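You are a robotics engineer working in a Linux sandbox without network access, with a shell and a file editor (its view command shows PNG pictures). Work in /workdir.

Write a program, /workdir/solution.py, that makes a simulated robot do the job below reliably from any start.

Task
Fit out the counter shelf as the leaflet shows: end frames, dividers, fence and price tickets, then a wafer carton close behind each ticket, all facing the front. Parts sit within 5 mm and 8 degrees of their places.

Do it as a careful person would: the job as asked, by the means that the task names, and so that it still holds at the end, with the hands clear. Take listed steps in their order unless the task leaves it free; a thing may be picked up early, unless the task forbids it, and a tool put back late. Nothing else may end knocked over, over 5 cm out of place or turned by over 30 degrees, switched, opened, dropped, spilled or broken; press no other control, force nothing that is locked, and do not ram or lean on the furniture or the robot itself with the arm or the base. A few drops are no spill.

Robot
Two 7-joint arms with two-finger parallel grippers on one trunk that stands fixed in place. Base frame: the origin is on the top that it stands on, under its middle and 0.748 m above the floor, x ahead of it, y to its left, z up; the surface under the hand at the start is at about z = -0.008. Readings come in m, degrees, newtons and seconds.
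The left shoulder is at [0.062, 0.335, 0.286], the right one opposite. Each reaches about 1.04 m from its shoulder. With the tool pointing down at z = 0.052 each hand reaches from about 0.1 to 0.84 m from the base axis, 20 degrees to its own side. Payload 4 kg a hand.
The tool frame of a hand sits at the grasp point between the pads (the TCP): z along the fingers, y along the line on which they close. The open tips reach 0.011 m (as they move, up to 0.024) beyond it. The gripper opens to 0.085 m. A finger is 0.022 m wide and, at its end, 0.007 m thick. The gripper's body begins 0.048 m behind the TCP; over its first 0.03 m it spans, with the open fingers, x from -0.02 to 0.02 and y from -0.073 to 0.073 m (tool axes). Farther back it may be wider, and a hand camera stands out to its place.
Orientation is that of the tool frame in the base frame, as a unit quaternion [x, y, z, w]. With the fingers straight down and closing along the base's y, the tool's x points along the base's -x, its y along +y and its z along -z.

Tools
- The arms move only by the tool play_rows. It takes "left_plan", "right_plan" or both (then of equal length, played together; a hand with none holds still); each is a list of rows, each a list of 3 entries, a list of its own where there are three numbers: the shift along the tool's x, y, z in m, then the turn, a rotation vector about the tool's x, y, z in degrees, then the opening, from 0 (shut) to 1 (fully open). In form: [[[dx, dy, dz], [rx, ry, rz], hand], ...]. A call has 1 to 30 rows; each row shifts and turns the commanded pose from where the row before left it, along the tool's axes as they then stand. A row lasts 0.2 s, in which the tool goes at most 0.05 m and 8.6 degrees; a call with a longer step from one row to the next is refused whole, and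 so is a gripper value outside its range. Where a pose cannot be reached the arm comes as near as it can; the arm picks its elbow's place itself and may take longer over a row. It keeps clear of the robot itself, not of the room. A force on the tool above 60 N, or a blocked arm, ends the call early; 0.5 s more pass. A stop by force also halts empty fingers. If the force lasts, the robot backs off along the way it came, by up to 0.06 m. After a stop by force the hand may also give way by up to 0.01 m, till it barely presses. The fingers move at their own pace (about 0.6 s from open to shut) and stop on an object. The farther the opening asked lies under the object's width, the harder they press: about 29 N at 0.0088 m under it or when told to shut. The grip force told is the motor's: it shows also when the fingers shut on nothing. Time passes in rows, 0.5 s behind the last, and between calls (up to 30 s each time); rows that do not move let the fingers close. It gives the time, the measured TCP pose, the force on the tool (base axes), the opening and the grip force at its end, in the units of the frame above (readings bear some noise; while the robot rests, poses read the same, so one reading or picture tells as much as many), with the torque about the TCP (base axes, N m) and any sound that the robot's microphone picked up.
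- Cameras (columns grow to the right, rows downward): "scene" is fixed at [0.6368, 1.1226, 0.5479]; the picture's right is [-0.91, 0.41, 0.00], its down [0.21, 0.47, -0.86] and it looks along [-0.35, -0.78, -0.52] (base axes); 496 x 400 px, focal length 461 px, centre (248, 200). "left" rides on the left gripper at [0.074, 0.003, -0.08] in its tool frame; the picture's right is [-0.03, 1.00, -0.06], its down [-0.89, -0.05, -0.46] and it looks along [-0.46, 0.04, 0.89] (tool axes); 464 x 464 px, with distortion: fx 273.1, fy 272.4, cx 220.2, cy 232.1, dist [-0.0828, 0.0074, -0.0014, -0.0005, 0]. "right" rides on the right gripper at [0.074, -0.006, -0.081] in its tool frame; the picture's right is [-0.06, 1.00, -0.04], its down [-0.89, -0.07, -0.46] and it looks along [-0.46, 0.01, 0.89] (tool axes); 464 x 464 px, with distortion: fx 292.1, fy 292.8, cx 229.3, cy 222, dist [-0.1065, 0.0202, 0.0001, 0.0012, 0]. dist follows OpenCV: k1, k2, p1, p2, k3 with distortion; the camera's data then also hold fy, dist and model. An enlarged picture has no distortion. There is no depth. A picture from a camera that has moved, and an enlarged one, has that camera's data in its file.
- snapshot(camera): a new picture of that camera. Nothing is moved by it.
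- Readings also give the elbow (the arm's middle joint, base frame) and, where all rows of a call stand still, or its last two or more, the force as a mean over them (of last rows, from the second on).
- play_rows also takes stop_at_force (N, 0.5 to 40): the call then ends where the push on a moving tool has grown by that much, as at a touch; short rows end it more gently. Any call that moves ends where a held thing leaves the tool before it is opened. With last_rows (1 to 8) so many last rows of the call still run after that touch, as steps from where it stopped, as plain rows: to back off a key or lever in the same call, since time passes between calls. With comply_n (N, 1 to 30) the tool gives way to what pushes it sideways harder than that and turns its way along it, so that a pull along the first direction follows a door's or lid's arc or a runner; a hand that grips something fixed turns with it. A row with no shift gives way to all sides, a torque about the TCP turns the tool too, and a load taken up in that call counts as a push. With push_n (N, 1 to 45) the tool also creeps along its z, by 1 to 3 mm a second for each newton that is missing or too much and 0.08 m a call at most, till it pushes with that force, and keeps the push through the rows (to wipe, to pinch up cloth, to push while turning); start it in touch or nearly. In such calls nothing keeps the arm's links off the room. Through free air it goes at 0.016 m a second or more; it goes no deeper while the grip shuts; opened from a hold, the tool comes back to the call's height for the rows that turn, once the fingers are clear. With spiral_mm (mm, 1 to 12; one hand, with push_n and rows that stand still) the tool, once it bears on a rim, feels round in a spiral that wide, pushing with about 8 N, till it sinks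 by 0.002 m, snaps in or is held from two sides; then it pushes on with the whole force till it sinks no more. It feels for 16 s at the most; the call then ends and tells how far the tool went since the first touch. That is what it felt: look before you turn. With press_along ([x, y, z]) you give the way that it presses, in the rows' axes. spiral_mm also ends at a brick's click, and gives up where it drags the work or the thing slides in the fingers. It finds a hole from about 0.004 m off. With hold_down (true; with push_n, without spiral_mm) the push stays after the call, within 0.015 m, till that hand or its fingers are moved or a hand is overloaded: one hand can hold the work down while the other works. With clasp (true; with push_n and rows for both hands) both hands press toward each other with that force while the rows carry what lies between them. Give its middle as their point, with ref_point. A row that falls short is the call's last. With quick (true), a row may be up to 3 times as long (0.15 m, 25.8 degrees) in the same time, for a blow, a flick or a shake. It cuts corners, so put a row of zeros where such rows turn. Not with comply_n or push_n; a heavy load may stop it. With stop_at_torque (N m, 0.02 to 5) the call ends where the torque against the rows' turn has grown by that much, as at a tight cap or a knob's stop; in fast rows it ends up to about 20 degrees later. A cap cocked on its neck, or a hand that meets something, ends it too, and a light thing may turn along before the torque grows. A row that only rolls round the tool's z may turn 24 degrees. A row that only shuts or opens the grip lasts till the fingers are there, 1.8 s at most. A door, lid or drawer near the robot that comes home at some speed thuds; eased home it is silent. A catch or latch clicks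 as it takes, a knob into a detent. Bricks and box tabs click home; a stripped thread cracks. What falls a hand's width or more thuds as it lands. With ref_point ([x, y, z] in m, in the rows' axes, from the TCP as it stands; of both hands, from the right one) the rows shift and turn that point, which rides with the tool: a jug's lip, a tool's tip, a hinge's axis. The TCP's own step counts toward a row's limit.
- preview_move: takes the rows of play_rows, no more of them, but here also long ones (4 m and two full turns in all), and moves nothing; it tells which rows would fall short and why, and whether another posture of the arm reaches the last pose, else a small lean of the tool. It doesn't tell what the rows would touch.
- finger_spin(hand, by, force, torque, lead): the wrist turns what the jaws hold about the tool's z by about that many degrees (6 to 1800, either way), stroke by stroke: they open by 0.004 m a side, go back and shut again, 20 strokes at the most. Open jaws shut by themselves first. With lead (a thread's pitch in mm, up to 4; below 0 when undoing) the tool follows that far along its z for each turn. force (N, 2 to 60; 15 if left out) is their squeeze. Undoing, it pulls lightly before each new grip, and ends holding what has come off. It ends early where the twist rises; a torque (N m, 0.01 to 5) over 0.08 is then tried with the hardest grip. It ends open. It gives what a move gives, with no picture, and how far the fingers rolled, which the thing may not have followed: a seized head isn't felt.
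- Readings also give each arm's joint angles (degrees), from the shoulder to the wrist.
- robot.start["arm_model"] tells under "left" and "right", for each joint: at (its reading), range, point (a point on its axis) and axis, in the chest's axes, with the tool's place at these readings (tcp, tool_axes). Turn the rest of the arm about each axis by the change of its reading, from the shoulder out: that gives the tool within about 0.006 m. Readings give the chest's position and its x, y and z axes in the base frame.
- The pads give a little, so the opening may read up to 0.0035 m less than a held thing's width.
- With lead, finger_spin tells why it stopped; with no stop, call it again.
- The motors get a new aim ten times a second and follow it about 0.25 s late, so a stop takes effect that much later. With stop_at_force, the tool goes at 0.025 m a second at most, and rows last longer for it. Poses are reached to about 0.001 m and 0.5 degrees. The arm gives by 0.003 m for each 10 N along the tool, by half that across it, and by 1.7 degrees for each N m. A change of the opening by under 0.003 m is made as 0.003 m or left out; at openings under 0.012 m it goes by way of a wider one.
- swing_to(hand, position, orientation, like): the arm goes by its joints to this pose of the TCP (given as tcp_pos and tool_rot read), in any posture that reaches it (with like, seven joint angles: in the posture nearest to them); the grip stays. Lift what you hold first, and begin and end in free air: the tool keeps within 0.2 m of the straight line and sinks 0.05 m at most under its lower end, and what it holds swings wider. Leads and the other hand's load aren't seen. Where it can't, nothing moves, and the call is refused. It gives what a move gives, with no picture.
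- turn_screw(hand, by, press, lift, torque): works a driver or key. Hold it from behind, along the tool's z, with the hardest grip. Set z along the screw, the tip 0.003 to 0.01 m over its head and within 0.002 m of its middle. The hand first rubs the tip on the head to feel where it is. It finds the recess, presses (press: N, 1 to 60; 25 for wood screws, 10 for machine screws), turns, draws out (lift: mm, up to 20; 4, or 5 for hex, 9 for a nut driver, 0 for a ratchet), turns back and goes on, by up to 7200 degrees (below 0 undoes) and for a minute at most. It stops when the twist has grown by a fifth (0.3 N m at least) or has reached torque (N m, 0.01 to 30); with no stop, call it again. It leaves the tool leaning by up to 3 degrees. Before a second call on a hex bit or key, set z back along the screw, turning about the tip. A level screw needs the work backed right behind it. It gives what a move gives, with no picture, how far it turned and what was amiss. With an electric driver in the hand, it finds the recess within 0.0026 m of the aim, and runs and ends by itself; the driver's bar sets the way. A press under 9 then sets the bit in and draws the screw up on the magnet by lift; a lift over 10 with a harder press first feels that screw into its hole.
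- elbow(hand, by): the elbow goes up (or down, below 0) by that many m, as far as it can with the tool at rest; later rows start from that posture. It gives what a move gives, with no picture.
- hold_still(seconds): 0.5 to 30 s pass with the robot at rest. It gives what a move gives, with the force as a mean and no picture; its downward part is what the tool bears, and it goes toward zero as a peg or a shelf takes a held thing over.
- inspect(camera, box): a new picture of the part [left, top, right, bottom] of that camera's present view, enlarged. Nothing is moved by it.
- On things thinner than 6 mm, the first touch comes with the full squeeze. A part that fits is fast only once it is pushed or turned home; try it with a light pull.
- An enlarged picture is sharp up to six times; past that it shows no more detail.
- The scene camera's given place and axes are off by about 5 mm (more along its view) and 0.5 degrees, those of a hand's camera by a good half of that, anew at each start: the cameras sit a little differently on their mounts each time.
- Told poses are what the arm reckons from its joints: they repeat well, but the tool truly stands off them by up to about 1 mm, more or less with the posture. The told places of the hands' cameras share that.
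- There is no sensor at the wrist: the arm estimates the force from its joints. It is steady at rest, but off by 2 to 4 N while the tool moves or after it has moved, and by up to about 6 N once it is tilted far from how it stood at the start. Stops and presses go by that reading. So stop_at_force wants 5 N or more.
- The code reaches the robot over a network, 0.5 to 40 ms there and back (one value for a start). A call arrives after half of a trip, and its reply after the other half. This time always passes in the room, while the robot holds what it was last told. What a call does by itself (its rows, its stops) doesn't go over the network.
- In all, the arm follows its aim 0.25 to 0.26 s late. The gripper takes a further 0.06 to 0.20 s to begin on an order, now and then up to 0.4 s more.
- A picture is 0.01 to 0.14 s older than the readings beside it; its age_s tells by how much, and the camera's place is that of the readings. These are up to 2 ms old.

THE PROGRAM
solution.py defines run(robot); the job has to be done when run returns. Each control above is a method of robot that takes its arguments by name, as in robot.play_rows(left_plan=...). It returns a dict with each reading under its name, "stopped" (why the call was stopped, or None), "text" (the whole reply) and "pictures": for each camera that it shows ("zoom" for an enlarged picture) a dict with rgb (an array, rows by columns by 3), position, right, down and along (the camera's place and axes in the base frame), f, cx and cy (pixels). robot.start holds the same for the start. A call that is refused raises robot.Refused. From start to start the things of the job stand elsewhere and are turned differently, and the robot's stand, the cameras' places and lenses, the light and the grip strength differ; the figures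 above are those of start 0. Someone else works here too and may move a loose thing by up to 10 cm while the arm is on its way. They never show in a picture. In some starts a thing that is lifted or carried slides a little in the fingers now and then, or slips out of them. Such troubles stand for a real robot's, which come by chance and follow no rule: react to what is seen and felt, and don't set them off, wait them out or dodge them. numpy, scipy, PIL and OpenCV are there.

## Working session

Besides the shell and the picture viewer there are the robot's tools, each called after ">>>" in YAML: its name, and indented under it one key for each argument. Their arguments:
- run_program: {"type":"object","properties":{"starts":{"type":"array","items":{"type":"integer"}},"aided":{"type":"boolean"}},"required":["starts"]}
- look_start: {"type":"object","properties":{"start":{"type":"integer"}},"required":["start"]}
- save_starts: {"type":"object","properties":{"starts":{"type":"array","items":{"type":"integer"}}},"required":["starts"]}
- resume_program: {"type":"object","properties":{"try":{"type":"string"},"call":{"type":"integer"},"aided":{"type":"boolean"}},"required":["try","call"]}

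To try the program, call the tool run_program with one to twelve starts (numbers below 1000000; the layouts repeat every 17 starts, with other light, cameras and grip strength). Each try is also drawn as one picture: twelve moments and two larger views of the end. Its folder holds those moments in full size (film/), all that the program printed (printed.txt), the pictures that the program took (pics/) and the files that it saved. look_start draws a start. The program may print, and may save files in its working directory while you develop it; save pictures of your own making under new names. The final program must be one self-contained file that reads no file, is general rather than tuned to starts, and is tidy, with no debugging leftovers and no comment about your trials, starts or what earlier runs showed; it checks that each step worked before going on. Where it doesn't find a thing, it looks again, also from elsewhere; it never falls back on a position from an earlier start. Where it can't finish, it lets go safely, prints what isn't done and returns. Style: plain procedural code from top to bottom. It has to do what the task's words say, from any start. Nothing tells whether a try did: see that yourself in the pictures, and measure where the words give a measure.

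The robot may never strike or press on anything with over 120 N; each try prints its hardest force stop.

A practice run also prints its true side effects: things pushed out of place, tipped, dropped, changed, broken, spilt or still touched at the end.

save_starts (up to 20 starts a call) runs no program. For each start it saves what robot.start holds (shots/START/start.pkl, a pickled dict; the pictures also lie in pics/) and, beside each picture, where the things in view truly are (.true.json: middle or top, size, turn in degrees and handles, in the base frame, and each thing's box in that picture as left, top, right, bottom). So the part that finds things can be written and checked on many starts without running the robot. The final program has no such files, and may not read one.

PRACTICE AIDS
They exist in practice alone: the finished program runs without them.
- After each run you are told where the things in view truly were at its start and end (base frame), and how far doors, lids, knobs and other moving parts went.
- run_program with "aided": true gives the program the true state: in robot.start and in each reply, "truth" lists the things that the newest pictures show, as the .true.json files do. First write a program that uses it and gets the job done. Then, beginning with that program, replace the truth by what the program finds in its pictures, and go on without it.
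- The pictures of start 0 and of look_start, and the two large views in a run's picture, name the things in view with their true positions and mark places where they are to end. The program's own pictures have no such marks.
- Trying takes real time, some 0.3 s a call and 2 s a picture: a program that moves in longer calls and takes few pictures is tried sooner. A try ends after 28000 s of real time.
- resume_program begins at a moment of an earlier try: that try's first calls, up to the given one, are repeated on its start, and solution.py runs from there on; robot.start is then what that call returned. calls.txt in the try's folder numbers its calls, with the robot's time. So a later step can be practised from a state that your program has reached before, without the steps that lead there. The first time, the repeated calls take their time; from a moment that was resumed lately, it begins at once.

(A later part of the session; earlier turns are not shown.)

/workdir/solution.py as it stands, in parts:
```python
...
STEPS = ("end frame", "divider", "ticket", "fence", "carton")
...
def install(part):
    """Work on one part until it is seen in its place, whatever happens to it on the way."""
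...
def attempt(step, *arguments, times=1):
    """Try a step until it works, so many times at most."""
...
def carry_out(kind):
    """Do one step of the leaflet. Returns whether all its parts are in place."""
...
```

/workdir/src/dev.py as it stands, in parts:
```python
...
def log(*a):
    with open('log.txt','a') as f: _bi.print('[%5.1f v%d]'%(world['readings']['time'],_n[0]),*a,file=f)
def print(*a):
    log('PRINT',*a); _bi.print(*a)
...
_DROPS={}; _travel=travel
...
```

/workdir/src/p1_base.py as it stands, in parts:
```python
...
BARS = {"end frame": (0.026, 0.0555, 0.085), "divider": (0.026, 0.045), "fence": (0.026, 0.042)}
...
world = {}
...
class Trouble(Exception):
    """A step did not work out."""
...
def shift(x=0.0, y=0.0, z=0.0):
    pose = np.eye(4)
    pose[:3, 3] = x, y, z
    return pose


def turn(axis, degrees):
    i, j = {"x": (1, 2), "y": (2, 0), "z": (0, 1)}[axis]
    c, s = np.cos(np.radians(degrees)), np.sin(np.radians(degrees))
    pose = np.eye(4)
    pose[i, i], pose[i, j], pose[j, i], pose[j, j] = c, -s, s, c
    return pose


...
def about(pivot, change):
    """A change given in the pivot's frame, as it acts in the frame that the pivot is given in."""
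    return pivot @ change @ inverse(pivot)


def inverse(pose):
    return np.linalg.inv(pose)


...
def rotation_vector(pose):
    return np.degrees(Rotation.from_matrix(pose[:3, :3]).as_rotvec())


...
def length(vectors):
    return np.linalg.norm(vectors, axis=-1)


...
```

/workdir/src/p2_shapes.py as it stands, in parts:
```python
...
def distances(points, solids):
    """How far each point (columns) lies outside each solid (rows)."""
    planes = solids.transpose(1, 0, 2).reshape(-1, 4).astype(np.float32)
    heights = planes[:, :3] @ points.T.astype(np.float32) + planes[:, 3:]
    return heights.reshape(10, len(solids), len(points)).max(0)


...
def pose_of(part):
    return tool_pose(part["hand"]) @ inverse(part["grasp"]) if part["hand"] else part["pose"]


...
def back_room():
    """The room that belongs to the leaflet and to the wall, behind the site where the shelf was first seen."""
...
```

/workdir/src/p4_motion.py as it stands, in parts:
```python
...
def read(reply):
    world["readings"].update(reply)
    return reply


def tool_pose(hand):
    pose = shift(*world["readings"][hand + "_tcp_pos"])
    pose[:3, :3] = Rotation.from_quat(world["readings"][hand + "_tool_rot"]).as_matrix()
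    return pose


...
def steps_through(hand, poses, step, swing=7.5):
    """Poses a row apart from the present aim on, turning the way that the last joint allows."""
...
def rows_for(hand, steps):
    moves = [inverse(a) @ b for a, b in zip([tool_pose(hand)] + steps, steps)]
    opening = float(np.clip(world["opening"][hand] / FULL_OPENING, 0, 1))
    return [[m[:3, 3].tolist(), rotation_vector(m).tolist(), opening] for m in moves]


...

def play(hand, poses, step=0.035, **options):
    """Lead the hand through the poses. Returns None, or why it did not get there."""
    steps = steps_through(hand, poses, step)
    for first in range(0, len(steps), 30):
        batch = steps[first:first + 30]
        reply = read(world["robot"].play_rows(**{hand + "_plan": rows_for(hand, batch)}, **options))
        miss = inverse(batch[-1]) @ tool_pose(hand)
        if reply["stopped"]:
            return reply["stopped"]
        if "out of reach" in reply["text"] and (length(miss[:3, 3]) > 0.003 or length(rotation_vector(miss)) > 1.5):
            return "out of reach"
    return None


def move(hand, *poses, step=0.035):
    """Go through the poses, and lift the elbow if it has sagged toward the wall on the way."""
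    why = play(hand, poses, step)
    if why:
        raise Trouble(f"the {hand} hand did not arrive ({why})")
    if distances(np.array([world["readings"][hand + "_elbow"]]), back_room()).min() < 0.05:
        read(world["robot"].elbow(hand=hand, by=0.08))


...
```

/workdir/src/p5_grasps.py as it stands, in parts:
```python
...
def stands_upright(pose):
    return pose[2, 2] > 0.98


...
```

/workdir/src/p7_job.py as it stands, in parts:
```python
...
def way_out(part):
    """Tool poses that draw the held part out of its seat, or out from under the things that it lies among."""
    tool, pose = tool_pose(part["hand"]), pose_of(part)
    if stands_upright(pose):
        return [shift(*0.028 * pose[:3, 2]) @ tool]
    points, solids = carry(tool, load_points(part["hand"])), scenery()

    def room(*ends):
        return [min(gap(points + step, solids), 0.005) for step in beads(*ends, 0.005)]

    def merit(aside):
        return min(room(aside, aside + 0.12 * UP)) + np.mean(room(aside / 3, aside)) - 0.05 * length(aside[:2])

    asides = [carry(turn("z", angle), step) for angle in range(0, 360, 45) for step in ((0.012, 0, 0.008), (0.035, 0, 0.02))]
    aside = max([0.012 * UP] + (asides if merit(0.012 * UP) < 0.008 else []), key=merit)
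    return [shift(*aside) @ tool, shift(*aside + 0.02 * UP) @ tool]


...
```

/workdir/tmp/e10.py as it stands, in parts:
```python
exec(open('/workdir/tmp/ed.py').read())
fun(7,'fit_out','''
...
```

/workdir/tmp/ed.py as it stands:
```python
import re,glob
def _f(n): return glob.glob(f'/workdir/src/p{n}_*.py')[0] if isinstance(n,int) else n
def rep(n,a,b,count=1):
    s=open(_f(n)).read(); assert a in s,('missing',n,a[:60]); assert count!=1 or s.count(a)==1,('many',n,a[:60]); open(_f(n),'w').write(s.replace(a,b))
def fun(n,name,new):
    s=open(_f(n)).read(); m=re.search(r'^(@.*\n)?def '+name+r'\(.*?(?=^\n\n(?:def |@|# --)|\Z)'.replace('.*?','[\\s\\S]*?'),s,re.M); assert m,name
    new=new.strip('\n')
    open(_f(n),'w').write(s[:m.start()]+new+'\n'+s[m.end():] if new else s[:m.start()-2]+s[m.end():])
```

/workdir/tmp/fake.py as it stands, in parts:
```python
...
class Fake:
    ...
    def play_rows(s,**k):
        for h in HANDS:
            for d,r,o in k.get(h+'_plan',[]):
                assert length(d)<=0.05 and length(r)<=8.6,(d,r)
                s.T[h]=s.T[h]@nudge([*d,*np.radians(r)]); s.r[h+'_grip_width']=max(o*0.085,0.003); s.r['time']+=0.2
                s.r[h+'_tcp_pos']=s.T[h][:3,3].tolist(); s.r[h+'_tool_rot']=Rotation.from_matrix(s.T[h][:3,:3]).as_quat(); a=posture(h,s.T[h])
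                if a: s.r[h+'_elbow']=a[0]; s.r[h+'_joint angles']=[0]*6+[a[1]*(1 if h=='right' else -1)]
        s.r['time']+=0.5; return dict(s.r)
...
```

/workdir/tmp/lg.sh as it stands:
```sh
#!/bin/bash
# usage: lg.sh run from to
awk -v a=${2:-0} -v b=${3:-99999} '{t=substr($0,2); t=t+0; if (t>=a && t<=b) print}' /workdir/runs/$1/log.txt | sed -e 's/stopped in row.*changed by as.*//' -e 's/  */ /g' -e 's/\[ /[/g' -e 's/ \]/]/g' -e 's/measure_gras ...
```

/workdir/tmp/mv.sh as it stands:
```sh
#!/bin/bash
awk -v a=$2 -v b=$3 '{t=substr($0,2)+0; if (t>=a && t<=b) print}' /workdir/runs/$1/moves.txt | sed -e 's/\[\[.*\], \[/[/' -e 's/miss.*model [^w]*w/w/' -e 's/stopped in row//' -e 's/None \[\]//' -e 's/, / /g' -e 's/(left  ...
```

```bash
cd /workdir; tmp/lg.sh 028_start213 242 300; tmp/lg.sh 028_start213 433 450;  tmp/lg.sh 028_start213 560 864 | cut -c1-150; cat tmp/v1.py; cat tmp/v2.py; python3 tmp/v1.py 028_start213 3 51 52 94 95 97 104
```

```text
[242.6 v44] stop left travel short [-66.6 -161.1 -80.4] F [-0.3, 1.4, -0.8] stopped in row 8 (left hand): the held thing left the tool; the comman heard: thud
[242.6 v44] PRINT The divider: the left hand did not arrive (stopped in row 8 (left hand): the held thing left the tool; the commanded pose is now the measured one).
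[242.6 v44] PRINT The divider slipped out of the fingers.
[242.6 v44] search_for divider 
[244.2 v44] stop left look_from short [0.5 0.1 -0.1] F [-0.1, 0.8, -0.5] None heard: thud
[267.6 v50] fit fs:search_for m 0.12 s 0.91 [0.2 -0.8 -0.1] [1.8 0.1 0.7] TRUE [-1.7 -58.1 0.6] yaw 178 tilt 2/0
[267.6 v50] examine divider 
[287.4 v53] fit examine m 0.99 s 1.00 [0.2 0.3 -0.2] [0.3 0. 0.1] TRUE [-0.7 -0.4 -0.9] yaw 179 tilt 125/126
[287.4 v53] fit fl:examine m 0.57 s 0.97 [-0.7 0.4 0.6] [0. -0. -0.] TRUE [-0. -1.2 -1.] yaw 179 tilt 125/90
[287.4 v53] take divider 
[294.3 v54] fit take m 1.00 s 0.76 [-0.1 0.4 0.5] [-0. 0. 0.] TRUE [-0.6 -0.7 -1.3] yaw 179 tilt 125/126
[433.5 v62] stop right park short [7.2 -12.6 -2.1] F [2.1, 0.6, -2.4] stopped in row 11 (right hand): the arm was blocked (upper arm on some
[433.5 v62] PRINT The divider: the right hand did not arrive (stopped in row 11 (right hand): the arm was blocked (upper arm on something outside); the commanded pose is 
[433.5 v62] lay_aside divider left
[445.5 v62] stop left lay_aside short [-0.3 -0.3 -1.8] F [-1.7, 0.4, 2.0] 
[449.8 v62] take divider 
[567.3 v84] drift [7, 8, 3, 8] (([-0.2, -0.3]), 0.16)
[567.3 v84] fit fs:review end frame m 0.91 s 0.60 [0.5 0.9 0.2] [0.9 -0. -0.2] TRUE [0. 0.3 0.3] yaw 0 tilt 0/0
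[567.3 v84] fit fs:review end frame m 0.92 s 0.90 [0.6 0.1 -0.8] [0.5 0. 0.] TRUE [0.3 0.6 0.5] yaw 0 tilt 0/0
[567.3 v84] fit fs:review divider m 0.95 s 0.94 [0.4 -0. -0.2] [0.5 0. -0.2] TRUE [0.4 0. 0.8] yaw 0 tilt 0/0
[567.3 v84] fit fs:review divider m 0.91 s 0.89 [0.5 -0.4 -0.3] [-0.9 -0.1 -0.] TRUE [0.3 0.9 1.3] yaw 0 tilt 0/0
[567.3 v84] examine divider 
[585.2 v87] fit examine m 0.08 s 1.00 [4. 4.5 3.2] [0.9 1. 0.2] TRUE [87.5 -7.5 62.] yaw 20 tilt 93/55
[585.2 v87] fit fl:examine m 0.01 s 1.00 [-0.9 0.6 -2.1] [0.5 -0. -0.] TRUE [37.1 -6.6 103.1] yaw 94 tilt 93/90
[585.2 v87] search_for divider 
[612.2 v93] fit fs:search_for m 0.12 s 0.72 [0.4 0.7 -0.3] [-2.3 -0. -0.] TRUE [-237.6 58. -9.7] yaw -161 tilt 93/4
[612.2 v93] examine divider 
[641.0 v96] fit examine m 0.99 s 1.00 [0.1 0.9 0.2] [2.1 0.1 -0.5] TRUE [-1. -1.6 0.3] yaw -179 tilt 93/91
[641.0 v96] fit fl:examine m 0.60 s 0.87 [-3.6 8.9 0.4] [0. 1.2 -0.] TRUE [3.1 -10.7 0.] yaw -178 tilt 93/90
[641.0 v96] take divider 
[641.0 v96] drag divider 
[658.6 v96] stop left drag short [-0.1 -0.2 -10.] F [-2.1, -0.7, 1.1] 
[661.8 v96] PRINT The divider: no hand could get at it.
[661.8 v96] examine divider 
[690.4 v99] fit examine m 0.99 s 1.00 [2.5 -2.9 -0.3] [-12.1 -12.9 -2.7] TRUE [-0.6 -0.9 0.3] yaw 179 tilt 99/99
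[690.4 v99] fit fl:examine m 0.56 s 0.87 [-2.1 7.6 0.1] [0. 2.3 -0.] TRUE [1.7 -8.5 0.5] yaw -179 tilt 99/90
[690.4 v99] take divider 
[690.4 v99] drag divider 
[707.5 v99] stop left drag short [0.2 -0. -13.3] F [-1.8, -0.3, 2.3] 
[710.9 v99] PRINT The divider: no hand could get at it.
[710.9 v99] examine divider 
[732.4 v102] fit examine m 0.99 s 1.00 [-2.5 2.2 3.1] [2.3 -15.7 0.4] TRUE [-1. -1.5 0.6] yaw 179 tilt 92/91
[732.4 v102] fit fl:examine m 0.55 s 0.86 [-4.1 7.7 0.4] [0. 1.7 -0.] TRUE [3.6 -9.4 0.3] yaw -179 tilt 92/90
[732.4 v102] take divider 
[732.4 v102] drag divider 
[754.0 v102] stop left drag short [0. -1.1 -2.2] F [-1.0, -1.6, 1.9] 
[758.9 v102] PRINT The divider: no hand could get at it.
[758.9 v102] examine divider 
[785.3 v105] fit examine m 0.38 s 0.76 [-8.4 7.4 -6.5] [-10.9 5.9 1.7] TRUE [-19.6 -5.1 11.5] yaw 169 tilt 134/104
[785.3 v105] fit fl:examine m 0.26 s 0.76 [1.2 1.3 1.2] [-0. -1.1 -0.] TRUE [-18. -10.1 12.4] yaw 165 tilt 134/90
[803.6 v109] drift [7, 9, 3, 7] (([-0.4, -0.4]), 0.14)
[803.6 v109] fit fs:review end frame m 0.93 s 0.60 [0.1 -0.2 -0.] [0. 0.2 -0.1] TRUE [-0. 0.5 0.3] yaw 0 tilt 0/0
[803.6 v109] fit fs:review end frame m 0.92 s 0.89 [0.3 0.2 -0.7] [0.1 -0.1 0.] TRUE [-0. 0.4 1.2] yaw 0 tilt 0/0
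[803.6 v109] fit fs:review divider m 0.96 s 0.92 [-0.1 -0.1 -0.5] [0. 0.1 0.1] TRUE [0.5 0.1 1.4] yaw 0 tilt 0/0
[803.6 v109] fit fs:review divider m 0.87 s 0.89 [0.2 0. -0.5] [-0.1 -0. -0.] TRUE [0.1 0.9 1.8] yaw 0 tilt 0/0
[803.6 v109] search_for divider 
[836.0 v115] fit fs:search_for m 0.17 s 0.91 [-1.5 1.2 0.] [-1.6 -0. -0.1] TRUE [0.8 -77.7 -0.5] yaw -179 tilt 0/2
[836.0 v115] examine divider 
exec(open('/workdir/off.py').read())
ims=[]
run=sys.argv[1]
for n in sys.argv[3:]:
    v=ldv(run,int(n)); im=v['rgb'][:,:,::-1].copy(); cv2.putText(im,n,(4,14),0,0.5,(0,255,255),1); ims.append(im)
mont(ims,int(sys.argv[2]))
exec(open('/workdir/off.py').read())
run,name,cols=sys.argv[1],sys.argv[2],int(sys.argv[3]); ims=[]
for n in sys.argv[4:]:
    m=n.endswith('m'); v=ldv(run,int(n.rstrip('m')))
    ps=[p for p in world['parts'] if name in name_of(p) and p['pose'] is not None]
    if m: ims.append(picture_map(v,ps[0]['colour'])*1.2); continue
    ims.append(draw(v,sum([lines(p['kind'],pose_of(p)) for p in ps],[]),k=1))
mont(ims,cols)
```

View /workdir/tmp/a.png

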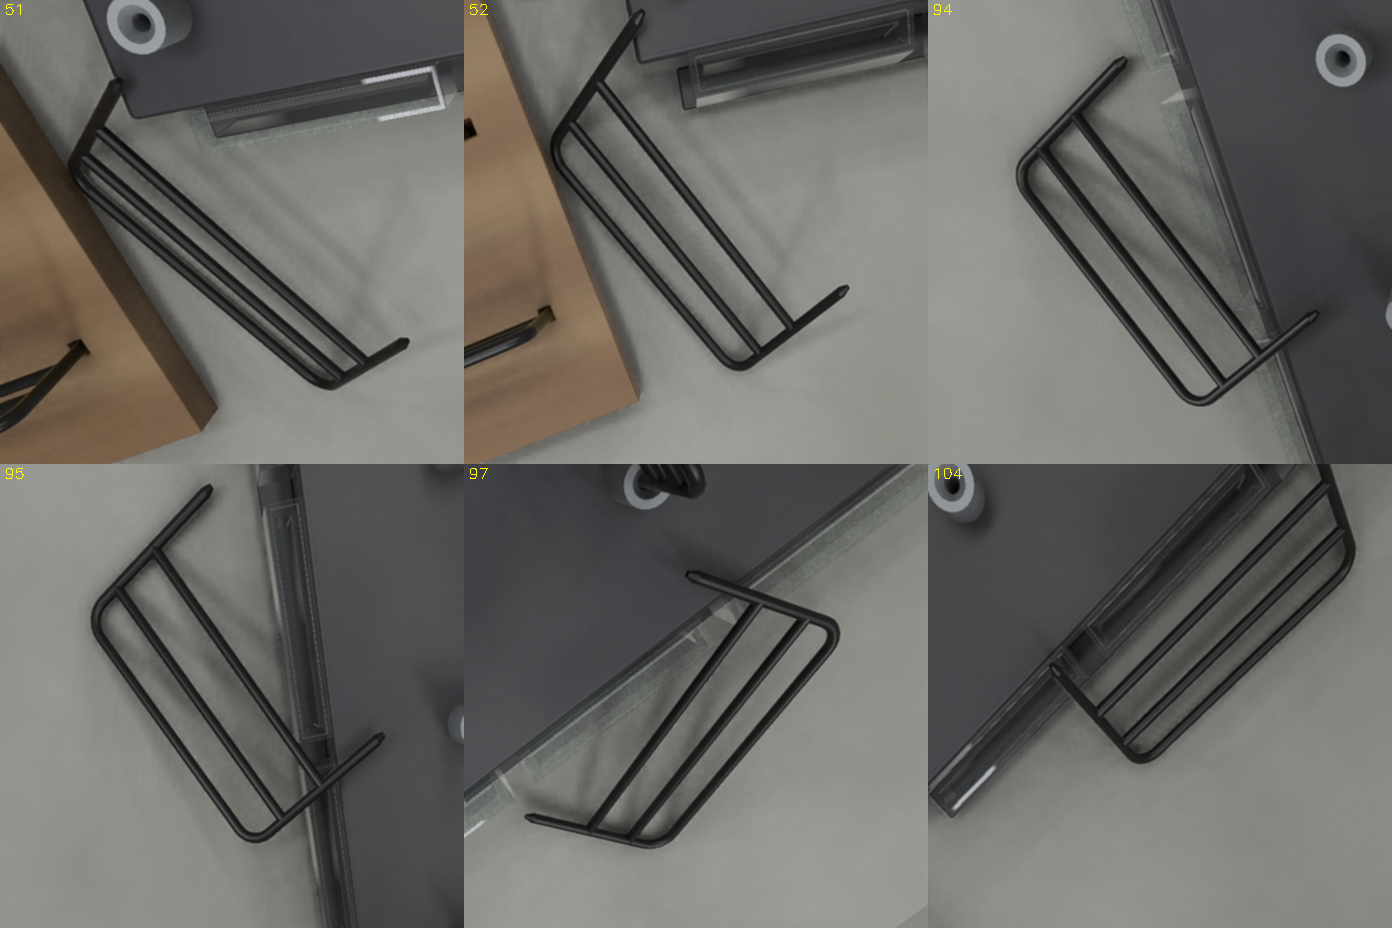

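```bash
cd /workdir; tmp/lg.sh 028_start216 740 900 | cut -c1-160; tmp/mv.sh 028_start216 760 815;  python3 tmp/v1.py 028_start216 3 148 149 150
```

```text
[749.0 v144] stop left look_at short [-33.7 -20.2 -30.2] F [0.8, -0.4, -2.3] out of reach
[749.0 v144] fit fs:search_for m 1.00 s 0.95 [-0.4 -1.1 -0.3] [6.6 0. -0.2] TRUE [2.2 0.4 1.5] yaw -179 tilt 5/5
[749.0 v144] examine fence 
[760.6 v147] fit examine m 1.00 s 0.87 [0.4 0.2 0.2] [0.6 0. 0.] TRUE [1.8 0.2 1.3] yaw -179 tilt 5/6
[760.6 v147] fit fs:examine m 1.00 s 0.87 [-0.1 1.2 -0.2] [5.7 0. 0.] TRUE [1.8 0.1 1.4] yaw -179 tilt 5/6
[760.6 v147] take fence 
[773.8 v148] fit take m 0.96 s 0.98 [-7.7 -0.2 -0.2] [0.2 0.1 -0.] TRUE [9.5 0.4 1.6] yaw -179 tilt 5/6
[781.6 v148] took left [126. -0. 5.] depth 0.028 w 0.0036/0.0038 35.2
[781.6 v148] set_down fence left [-0. -23. 28.]
[793.8 v149] fit mg m 0.96 s 0.56 [8.8 -0. 6.3] [-0. -9.1 0.3] TRUE [0. 0.1 1.3] yaw -179 tilt 10/9
[793.8 v151] drift [1, 1] None
[795.2 v151] stop left lower short [-7.5 -5.4 -29.8] F [-1.2, 0.6, -0.1] 
[795.2 v152] fit mg m 0.96 s 0.56 [0.2 0.2 -0.] [-0.1 -0.3 0.1] TRUE [-0. 0.2 1.2] yaw 179 tilt 10/10
[797.4 v152] PRINT The fence: it has swung round in the fingers.
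[797.4 v152] set_down fence left [-0. -23. 28.]
[810.1 v152] stop left travel short [2.4 -1.6 -9.6] F [-1.4, 2.0, -0.4] stopped in row 1 (left hand): the force on the tool passed its limit a
[810.1 v152] PRINT The fence: the left hand did not arrive (stopped in row 1 (left hand): the force on the tool passed its limit at 112 N (the readings are from
[810.1 v152] PRINT The fence slipped out of the fingers.
[810.1 v152] search_for fence 
[813.1 v152] stop left look_from short [-0.5 -0.9 0.] F [1.9, -0.9, -0.8] None heard: thud
[837.1 v158] fit fs:search_for m 0.14 s 0.91 [-0.3 0.4 0.7] [0.9 -0. 0.1] TRUE [-108.9 -636.1 -783.4] yaw -133 tilt 90/1
[883.9 v164] fit fs:search_for m 0.17 s 0.92 [2.2 -2.2 0.2] [2.6 0. 0.2] TRUE [-111.4 -655.8 -764.3] yaw -133 tilt 90/3
[765.5 v147] l [0.548 0.532 0.226 -89.838 -0.0 -0.0]] w 0.0244 0.0 F [2.1 0.6 -0.7] 
[772.8 v147] l [0.648 0.578 0.112 126.727 0.033 5.713]] w 0.0244 0.1 F [1.5 -1.0 0.0] 
[778.0 v148] l [[0.648 0.568 0.044 126.7 0.094 5.919]] w 0.0244 0.0 F [1.0 0.9 -0.5] 
[779.3 v148] l [0.646 0.568 0.044 126.564 -0.036 5.794]] w 0.0036 36.0 F [0.3 0.7 -0.7] 
[781.6 v148] l [[0.649 0.57 0.071 126.459 0.02 5.638]] w 0.0036 35.2 F [-0.3 -1.5 -6.6] 
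[787.8 v148] l [0.371 0.38 0.113 35.921 -0.0 -0.0]] w 0.004 36.6 F [-3.7 0.9 36.6] 
[789.1 v148] r [0.3 -0.102 0.369 45.029 -0.281 0.379]] w 0.0852 0.1 F [0.5 -0.8 0.3] 
[792.8 v148] r [0.354 0.228 0.208 0.0 -0.0 15.0]] w 0.0852 0.0 F [0.5 -1.0 -1.0] 
[795.2 v151] l [[0.366 0.376 0.102 35.667 9.124 -0.018]] w 0.0036 35.7 F [-1.2 0.6 -0.1]  2 : the force on the tool changed by as 
[797.4 v152] l [[0.374 0.381 0.162 35.067 0.305 -3.63]] w 0.0036 35.3 F [0.5 0.2 -8.5] 
[802.5 v152] r [0.3 -0.1 0.37 45.0 -0.0 -0.0]] w 0.0852 0.1 F [-0.2 -0.3 0.1] 
[810.1 v152] l [0.321 0.343 0.102 -144.483 9.381 0.05]] w 0.0104 36.2 F [-1.4 2.0 -0.4]  1 : the force on the tool passed its limi
[811.4 v152] l [[0.318 0.345 0.189 -143.516 9.582 0.259]] w 0.0036 35.7 F [0.0 0.4 -6.0] 
[813.1 v152] l [0.319 0.344 0.188 -143.703 9.359 -0.556]] w 0.0852 0.0 F [1.9 -0.9 -0.8] None ['heard: thud']
```

View /workdir/tmp/a.png

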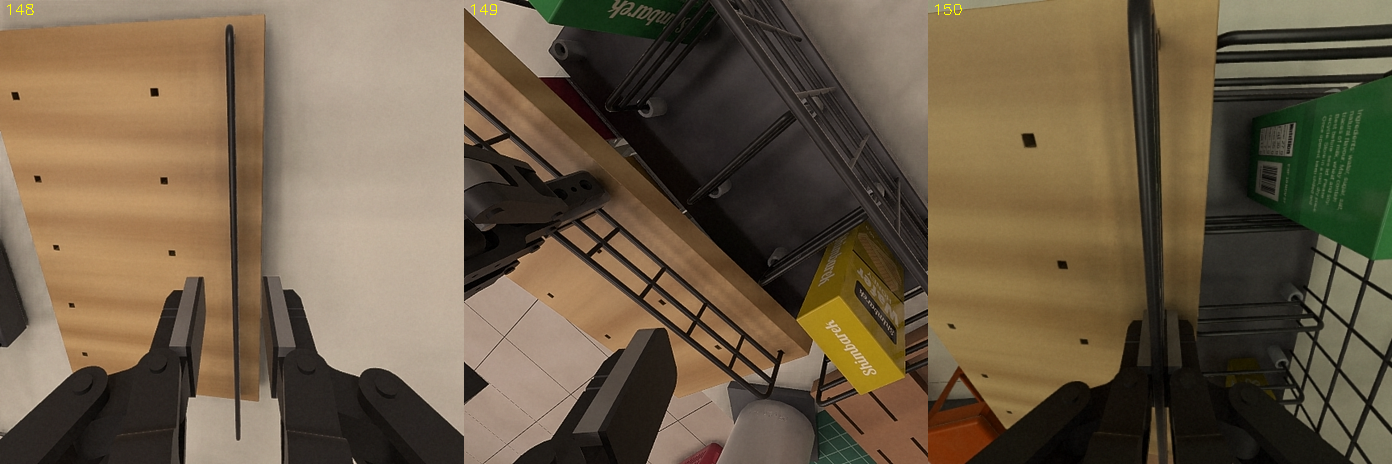

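```bash
cd /workdir; tmp/lg.sh 028_start216 690 749 | cut -c1-160; tmp/mv.sh 028_start216 705 730; cat > tmp/fz.py <<'E'
import glob,re,collections,numpy as np
D=collections.defaultdict(list)
for r in sorted(glob.glob('/workdir/runs/02[0-9]_*')):
    try: L=open(r+'/log.txt').read().split('\n'); M=open(r+'/moves.txt').read().split('\n')
    except: continue
    mv=[(float(l[1:].split()[0]),eval(re.search(r' F (\[[^]]*\])',l).group(1))) for l in M if ' F [' in l]
    name=None
    for l in L:
        m=re.search(r'\] take (.*)',l)
        if m: name=m.group(1)
        if ' took ' in l and not name.endswith(('left','right')):
            t=float(l[1:].split()[0]); i=max(k for k,(tt,_) in enumerate(mv) if tt<=t+0.01)
            D[name.split()[-1]].append((mv[i][1][2],mv[i-1][1][2],r[-12:],t,re.search(r'\[([^]]*)\] depth',l).group(1).split()[-1]))
for k,v in D.items():
    a=np.array([x[0] for x in v]); print(k,len(a),np.percentile(a,[0,2,10,50,90,100]).round(1),sorted(v)[:4]); print('   lean',np.percentile([abs(float(x[4])) for x in v],[10,50,75,90]))
E
python3 tmp/fz.py
```

```text
[703.6 v138] slid -0.0006
[703.6 v138] take fence 
[716.3 v139] fit take m 0.96 s 0.98 [5.7 1. 0.1] [0.4 -0.3 0.] TRUE [-4.6 -1.3 1.1] yaw -179 tilt 2/1
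[724.4 v139] stop left <genexpr> short [0.1 0. 0.5] F [0.4, -0.9, -2.6] stopped in row 8 (left hand): the held thing left the tool; the comman
[724.4 v139] PRINT The fence: the left hand was stopped (stopped in row 8 (left hand): the held thing left the tool; the commanded pose is now the measured one)
[724.4 v139] PRINT The fence slipped out of the fingers.
[724.4 v139] search_for fence 
[724.9 v139] stop left rise short [-1.1 0. 98.8] F [0.6, 0.4, -2.0] stopped in row 1 (left hand): the held thing left the tool; the comman
[724.9 v139] PRINT The fence: the left hand did not arrive (stopped in row 1 (left hand): the held thing left the tool; the commanded pose is now the measured o
[724.9 v139] search_for fence 
[749.0 v144] stop left look_at short [-33.7 -20.2 -30.2] F [0.8, -0.4, -2.3] out of reach
[749.0 v144] fit fs:search_for m 1.00 s 0.95 [-0.4 -1.1 -0.3] [6.6 0. -0.2] TRUE [2.2 0.4 1.5] yaw -179 tilt 5/5
[749.0 v144] examine fence 
[709.8 v138] r [0.3 -0.1 0.37 45.0 -0.0 -0.0]] w 0.0372 0.1 F [0.0 -0.3 0.4] 
[711.3 v138] l [0.22 0.6 0.34 50.055 -0.048 0.104]] w 0.024 0.0 F [0.8 -0.6 -1.5] 
[715.3 v138] l [0.679 0.517 0.113 -53.087 -0.056 1.258]] w 0.024 0.0 F [-0.6 -0.6 -0.4] 
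[720.5 v139] l [[0.676 0.521 0.045 -53.075 0.259 0.86]] w 0.024 0.2 F [-0.1 -0.3 0.2] 
[721.8 v139] l [0.676 0.52 0.044 -53.08 0.153 0.82]] w 0.0036 35.8 F [-1.0 -0.5 0.8] 
[724.4 v139] l [[0.676 0.521 0.073 -53.08 0.102 0.717]] w 0.0 31.6 F [0.4 -0.9 -2.6]  8 : the held thing left the tool; the comman
[724.9 v139] l [[0.676 0.52 0.189 -53.13 0.051 0.872]] w 0.0 32.0 F [0.6 0.4 -2.0]  1 : the held thing left the tool; the commande
[726.4 v139] l [[0.677 0.52 0.189 -53.129 -0.103 1.077]] w 0.0 31.9 F [2.4 -1.3 -1.7] 
[728.0 v139] l [0.678 0.521 0.189 -53.13 -0.051 0.923]] w 0.0852 0.0 F [2.6 -1.4 -1.4] 
frame 84 [-4.9 -3.1 -2.3 -1.2  0.4  3.4] [(-4.9, -1.4, '024_start100', 358.8, '17.'), (-3.7, 5.3, '024_start102', 235.9, '-0.'), (-2.8, 2.4, '028_start216', 200.6, '3.'), (-2.6, -0.8, '/026_start34', 202.4, '3.')]
   lean [2. 3. 3. 4.]
divider 131 [-4.1 -3.4 -2.7 -1.1  0.2  2.8] [(-4.1, -0.5, '028_start216', 277.9, '-2.'), (-4.0, -0.9, '024_start100', 637.8, '-21.'), (-3.5, -0.4, '028_start216', 314.7, '-2.'), (-3.4, -0.6, '028_start216', 240.3, '-2.')]
   lean [1. 2. 3. 4.]
carton 174 [-4.1 -3.6 -2.6 -1.2  0.1  1.4] [(-4.1, -1.6, '027_start208', 909.1, '0.'), (-3.8, -1.1, '027_start205', 1014.8, '-0.'), (-3.7, -1.6, '/023_start23', 990.7, '1.'), (-3.7, -0.9, '/023_start18', 1116.9, '-2.')]
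   lean [0.  0.  0.  0.7]
ticket 120 [-3.  -2.3 -1.7 -0.5  0.8  2.5] [(-3.0, -1.3, '027_start206', 684.9, '0.'), (-2.7, 0.6, '/023_start23', 585.8, '-1.'), (-2.3, -0.9, '028_start211', 567.6, '1.'), (-2.3, -0.1, '028_start211', 678.3, '-1.')]
   lean [0. 1. 1. 2.]
fence 32 [-6.6 -5.7 -3.7 -1.2  0.3  3.3] [(-6.6, -0.7, '028_start216', 781.6, '5.'), (-5.2, -0.7, '027_start205', 802.7, '2.'), (-3.8, -1.2, '027_start206', 756.1, '2.'), (-3.8, 0.3, '/023_start18', 1046.8, '1.')]
   lean [1. 2. 2. 3.]
```

```bash
cd /workdir; cat > tmp/e.py <<'E'
exec(open('/workdir/tmp/ed.py').read())
fun(4,'play','''
def play(hand, poses, step=0.035, **options):
    """Lead the hand through the poses. Returns None, or why it did not get there.

    The elbow may sag toward the wall, and quickly so while the tool is slanted; it is lifted between the calls.
    """
    steps = steps_through(hand, poses, step)
    count = 30 if options or all(pose[2, 2] < -0.7 for pose in steps) else 2
    for first in range(0, len(steps), count):
        batch = steps[first:first + count]
        reply = read(world["robot"].play_rows(**{hand + "_plan": rows_for(hand, batch)}, **options))
        miss = inverse(batch[-1]) @ tool_pose(hand)
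        if not options and distances(np.array([reply[hand + "_elbow"]]), back_room()).min() < 0.05:
            read(world["robot"].elbow(hand=hand, by=0.08))
        if reply["stopped"]:
            return reply["stopped"]
        if "out of reach" in reply["text"] and (length(miss[:3, 3]) > 0.003 or length(rotation_vector(miss)) > 1.5):
            return "out of reach"
    return None
''')
fun(4,'move','''
def move(hand, *poses, step=0.035):
    why = play(hand, poses, step)
    if why:
        raise Trouble(f"the {hand} hand did not arrive ({why})")
''')
rep(7,'''    """Tool poses that draw the held part out of its seat, or out from under the things that it lies among."""
    tool, pose = tool_pose(part["hand"]), pose_of(part)
    if stands_upright(pose):
''','''    """Tool poses that draw the held part out of its seat, or out from under the things that it lies among.

    Legs that lean in their holes would jam and lift the block, so they are set plumb first.
    """
    tool, pose = tool_pose(part["hand"]), pose_of(part)
    if stands_upright(pose) and part["kind"] in BARS:
        upright = about(pose @ shift(z=0.008), turn("x", -np.degrees(np.arcsin(pose[2, 1])))) @ tool
        return [upright, shift(z=0.028) @ upright]
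    if stands_upright(pose):
''')
E
python3 tmp/e.py; grep -c ELBOW runs/02[678]*/log.txt | grep -v ':0'; cat src/x10.py src/x11.py src/x12.py; for r in 027_start20 028_start2; do grep -l slipped runs/$r*/log.txt; done
```

```text
runs/028_start213/log.txt:1

import os as _os
_S=int(_os.getcwd().split('start')[-1]); _R=np.random.default_rng(_S)
_DROPS.update({i:[_R.uniform(0.1,1.0)] for i in (_R.integers(2),2+_R.integers(2),4)})
STEPS=STEPS[:2]; _LIMIT=1100
_sv2=survey
def survey(s):
    _sv2(s)
def fit_out():
    attempt(measure_shelf,times=4)
    for supply in ("insert","block"): attempt(survey,supply,times=2)
    for p in world['parts'][:5]: install(p)

import os as _os
_S=int(_os.getcwd().split('start')[-1]); _R=np.random.default_rng(_S)
_DROPS.update({i:[_R.uniform(0.1,1.0)] for i in (5+_R.integers(2),7+_R.integers(2),9,10+_R.integers(2),12+_R.integers(2))})
_LIMIT=2300
def fit_out():
    attempt(measure_shelf,times=4)
    for supply in ("insert","block"): attempt(survey,supply,times=2)
    for kind in STEPS:
        parts = [part for part in world["parts"] if part["kind"] == kind]
        if kind == "ticket": attempt(uncover_tickets, times=3)
        for part in parts: install(part)
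        if world["insert drawn out"] > 0.015: attempt(slide_insert, 0, times=3)
def print(*a): log('PRINT',*a)

import os as _os
_S=int(_os.getcwd().split('start')[-1]); _R=np.random.default_rng(_S)
_lower=lower
def lower(part,poses,slack):
    ok=_lower(part,poses,slack); d=inverse(poses[-1])@pose_of(part)
    log('   lower to',(1000*carry(inverse(world['shelf']),poses[-1][:3,3])).round(1),'ok',ok,'foot',(1000*d[:3,3]).round(1),'tilt',rotation_vector(d).round(1)); return ok
def fit_out():
    attempt(measure_shelf,times=4)
    for supply in ("insert","block"): attempt(survey,supply,times=2)
    for p in world['parts'][:5]: install(p)
    for p in world['parts'][10:]:
        e=_R.choice([-1,1])*_R.uniform(0.0026,0.0036); p['place']=p['place']@shift(e); log('OFFSET',round(1000*e,1)); install(p)
runs/027_start203/log.txt
runs/027_start204/log.txt
runs/027_start205/log.txt
runs/028_start213/log.txt
runs/028_start214/log.txt
runs/028_start216/log.txt
```

```bash
cd /workdir; cat > src/x13.py <<'E'

import os as _os
_S=int(_os.getcwd().split('start')[-1]); _R=np.random.default_rng(_S)
def print(*a): log('PRINT',*a)
if 1000<=_S<2000:
    _DROPS.update({i:[_R.uniform(0.1,1.0)] for i in (_R.integers(2),2+_R.integers(2),4)}); _LIMIT=1300
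    def fit_out():
        attempt(measure_shelf,times=4)
        for supply in ("insert","block"): attempt(survey,supply,times=2)
        for p in world['parts'][:5]: install(p)
if 2000<=_S<3000:
    _DROPS.update({i:[_R.uniform(0.1,1.0)] for i in (5+_R.integers(4),9,10+_R.integers(2),12+_R.integers(2))}); _LIMIT=2000
    def fit_out():
        attempt(measure_shelf,times=4)
        for supply in ("insert","block"): attempt(survey,supply,times=2)
        for kind in STEPS: carry_out(kind)
E
cat src/p[0-9]_*.py src/dev.py src/x13.py > solution.py; python3 -c "import ast;ast.parse(open('solution.py').read())"
```

```text
(no output)
```

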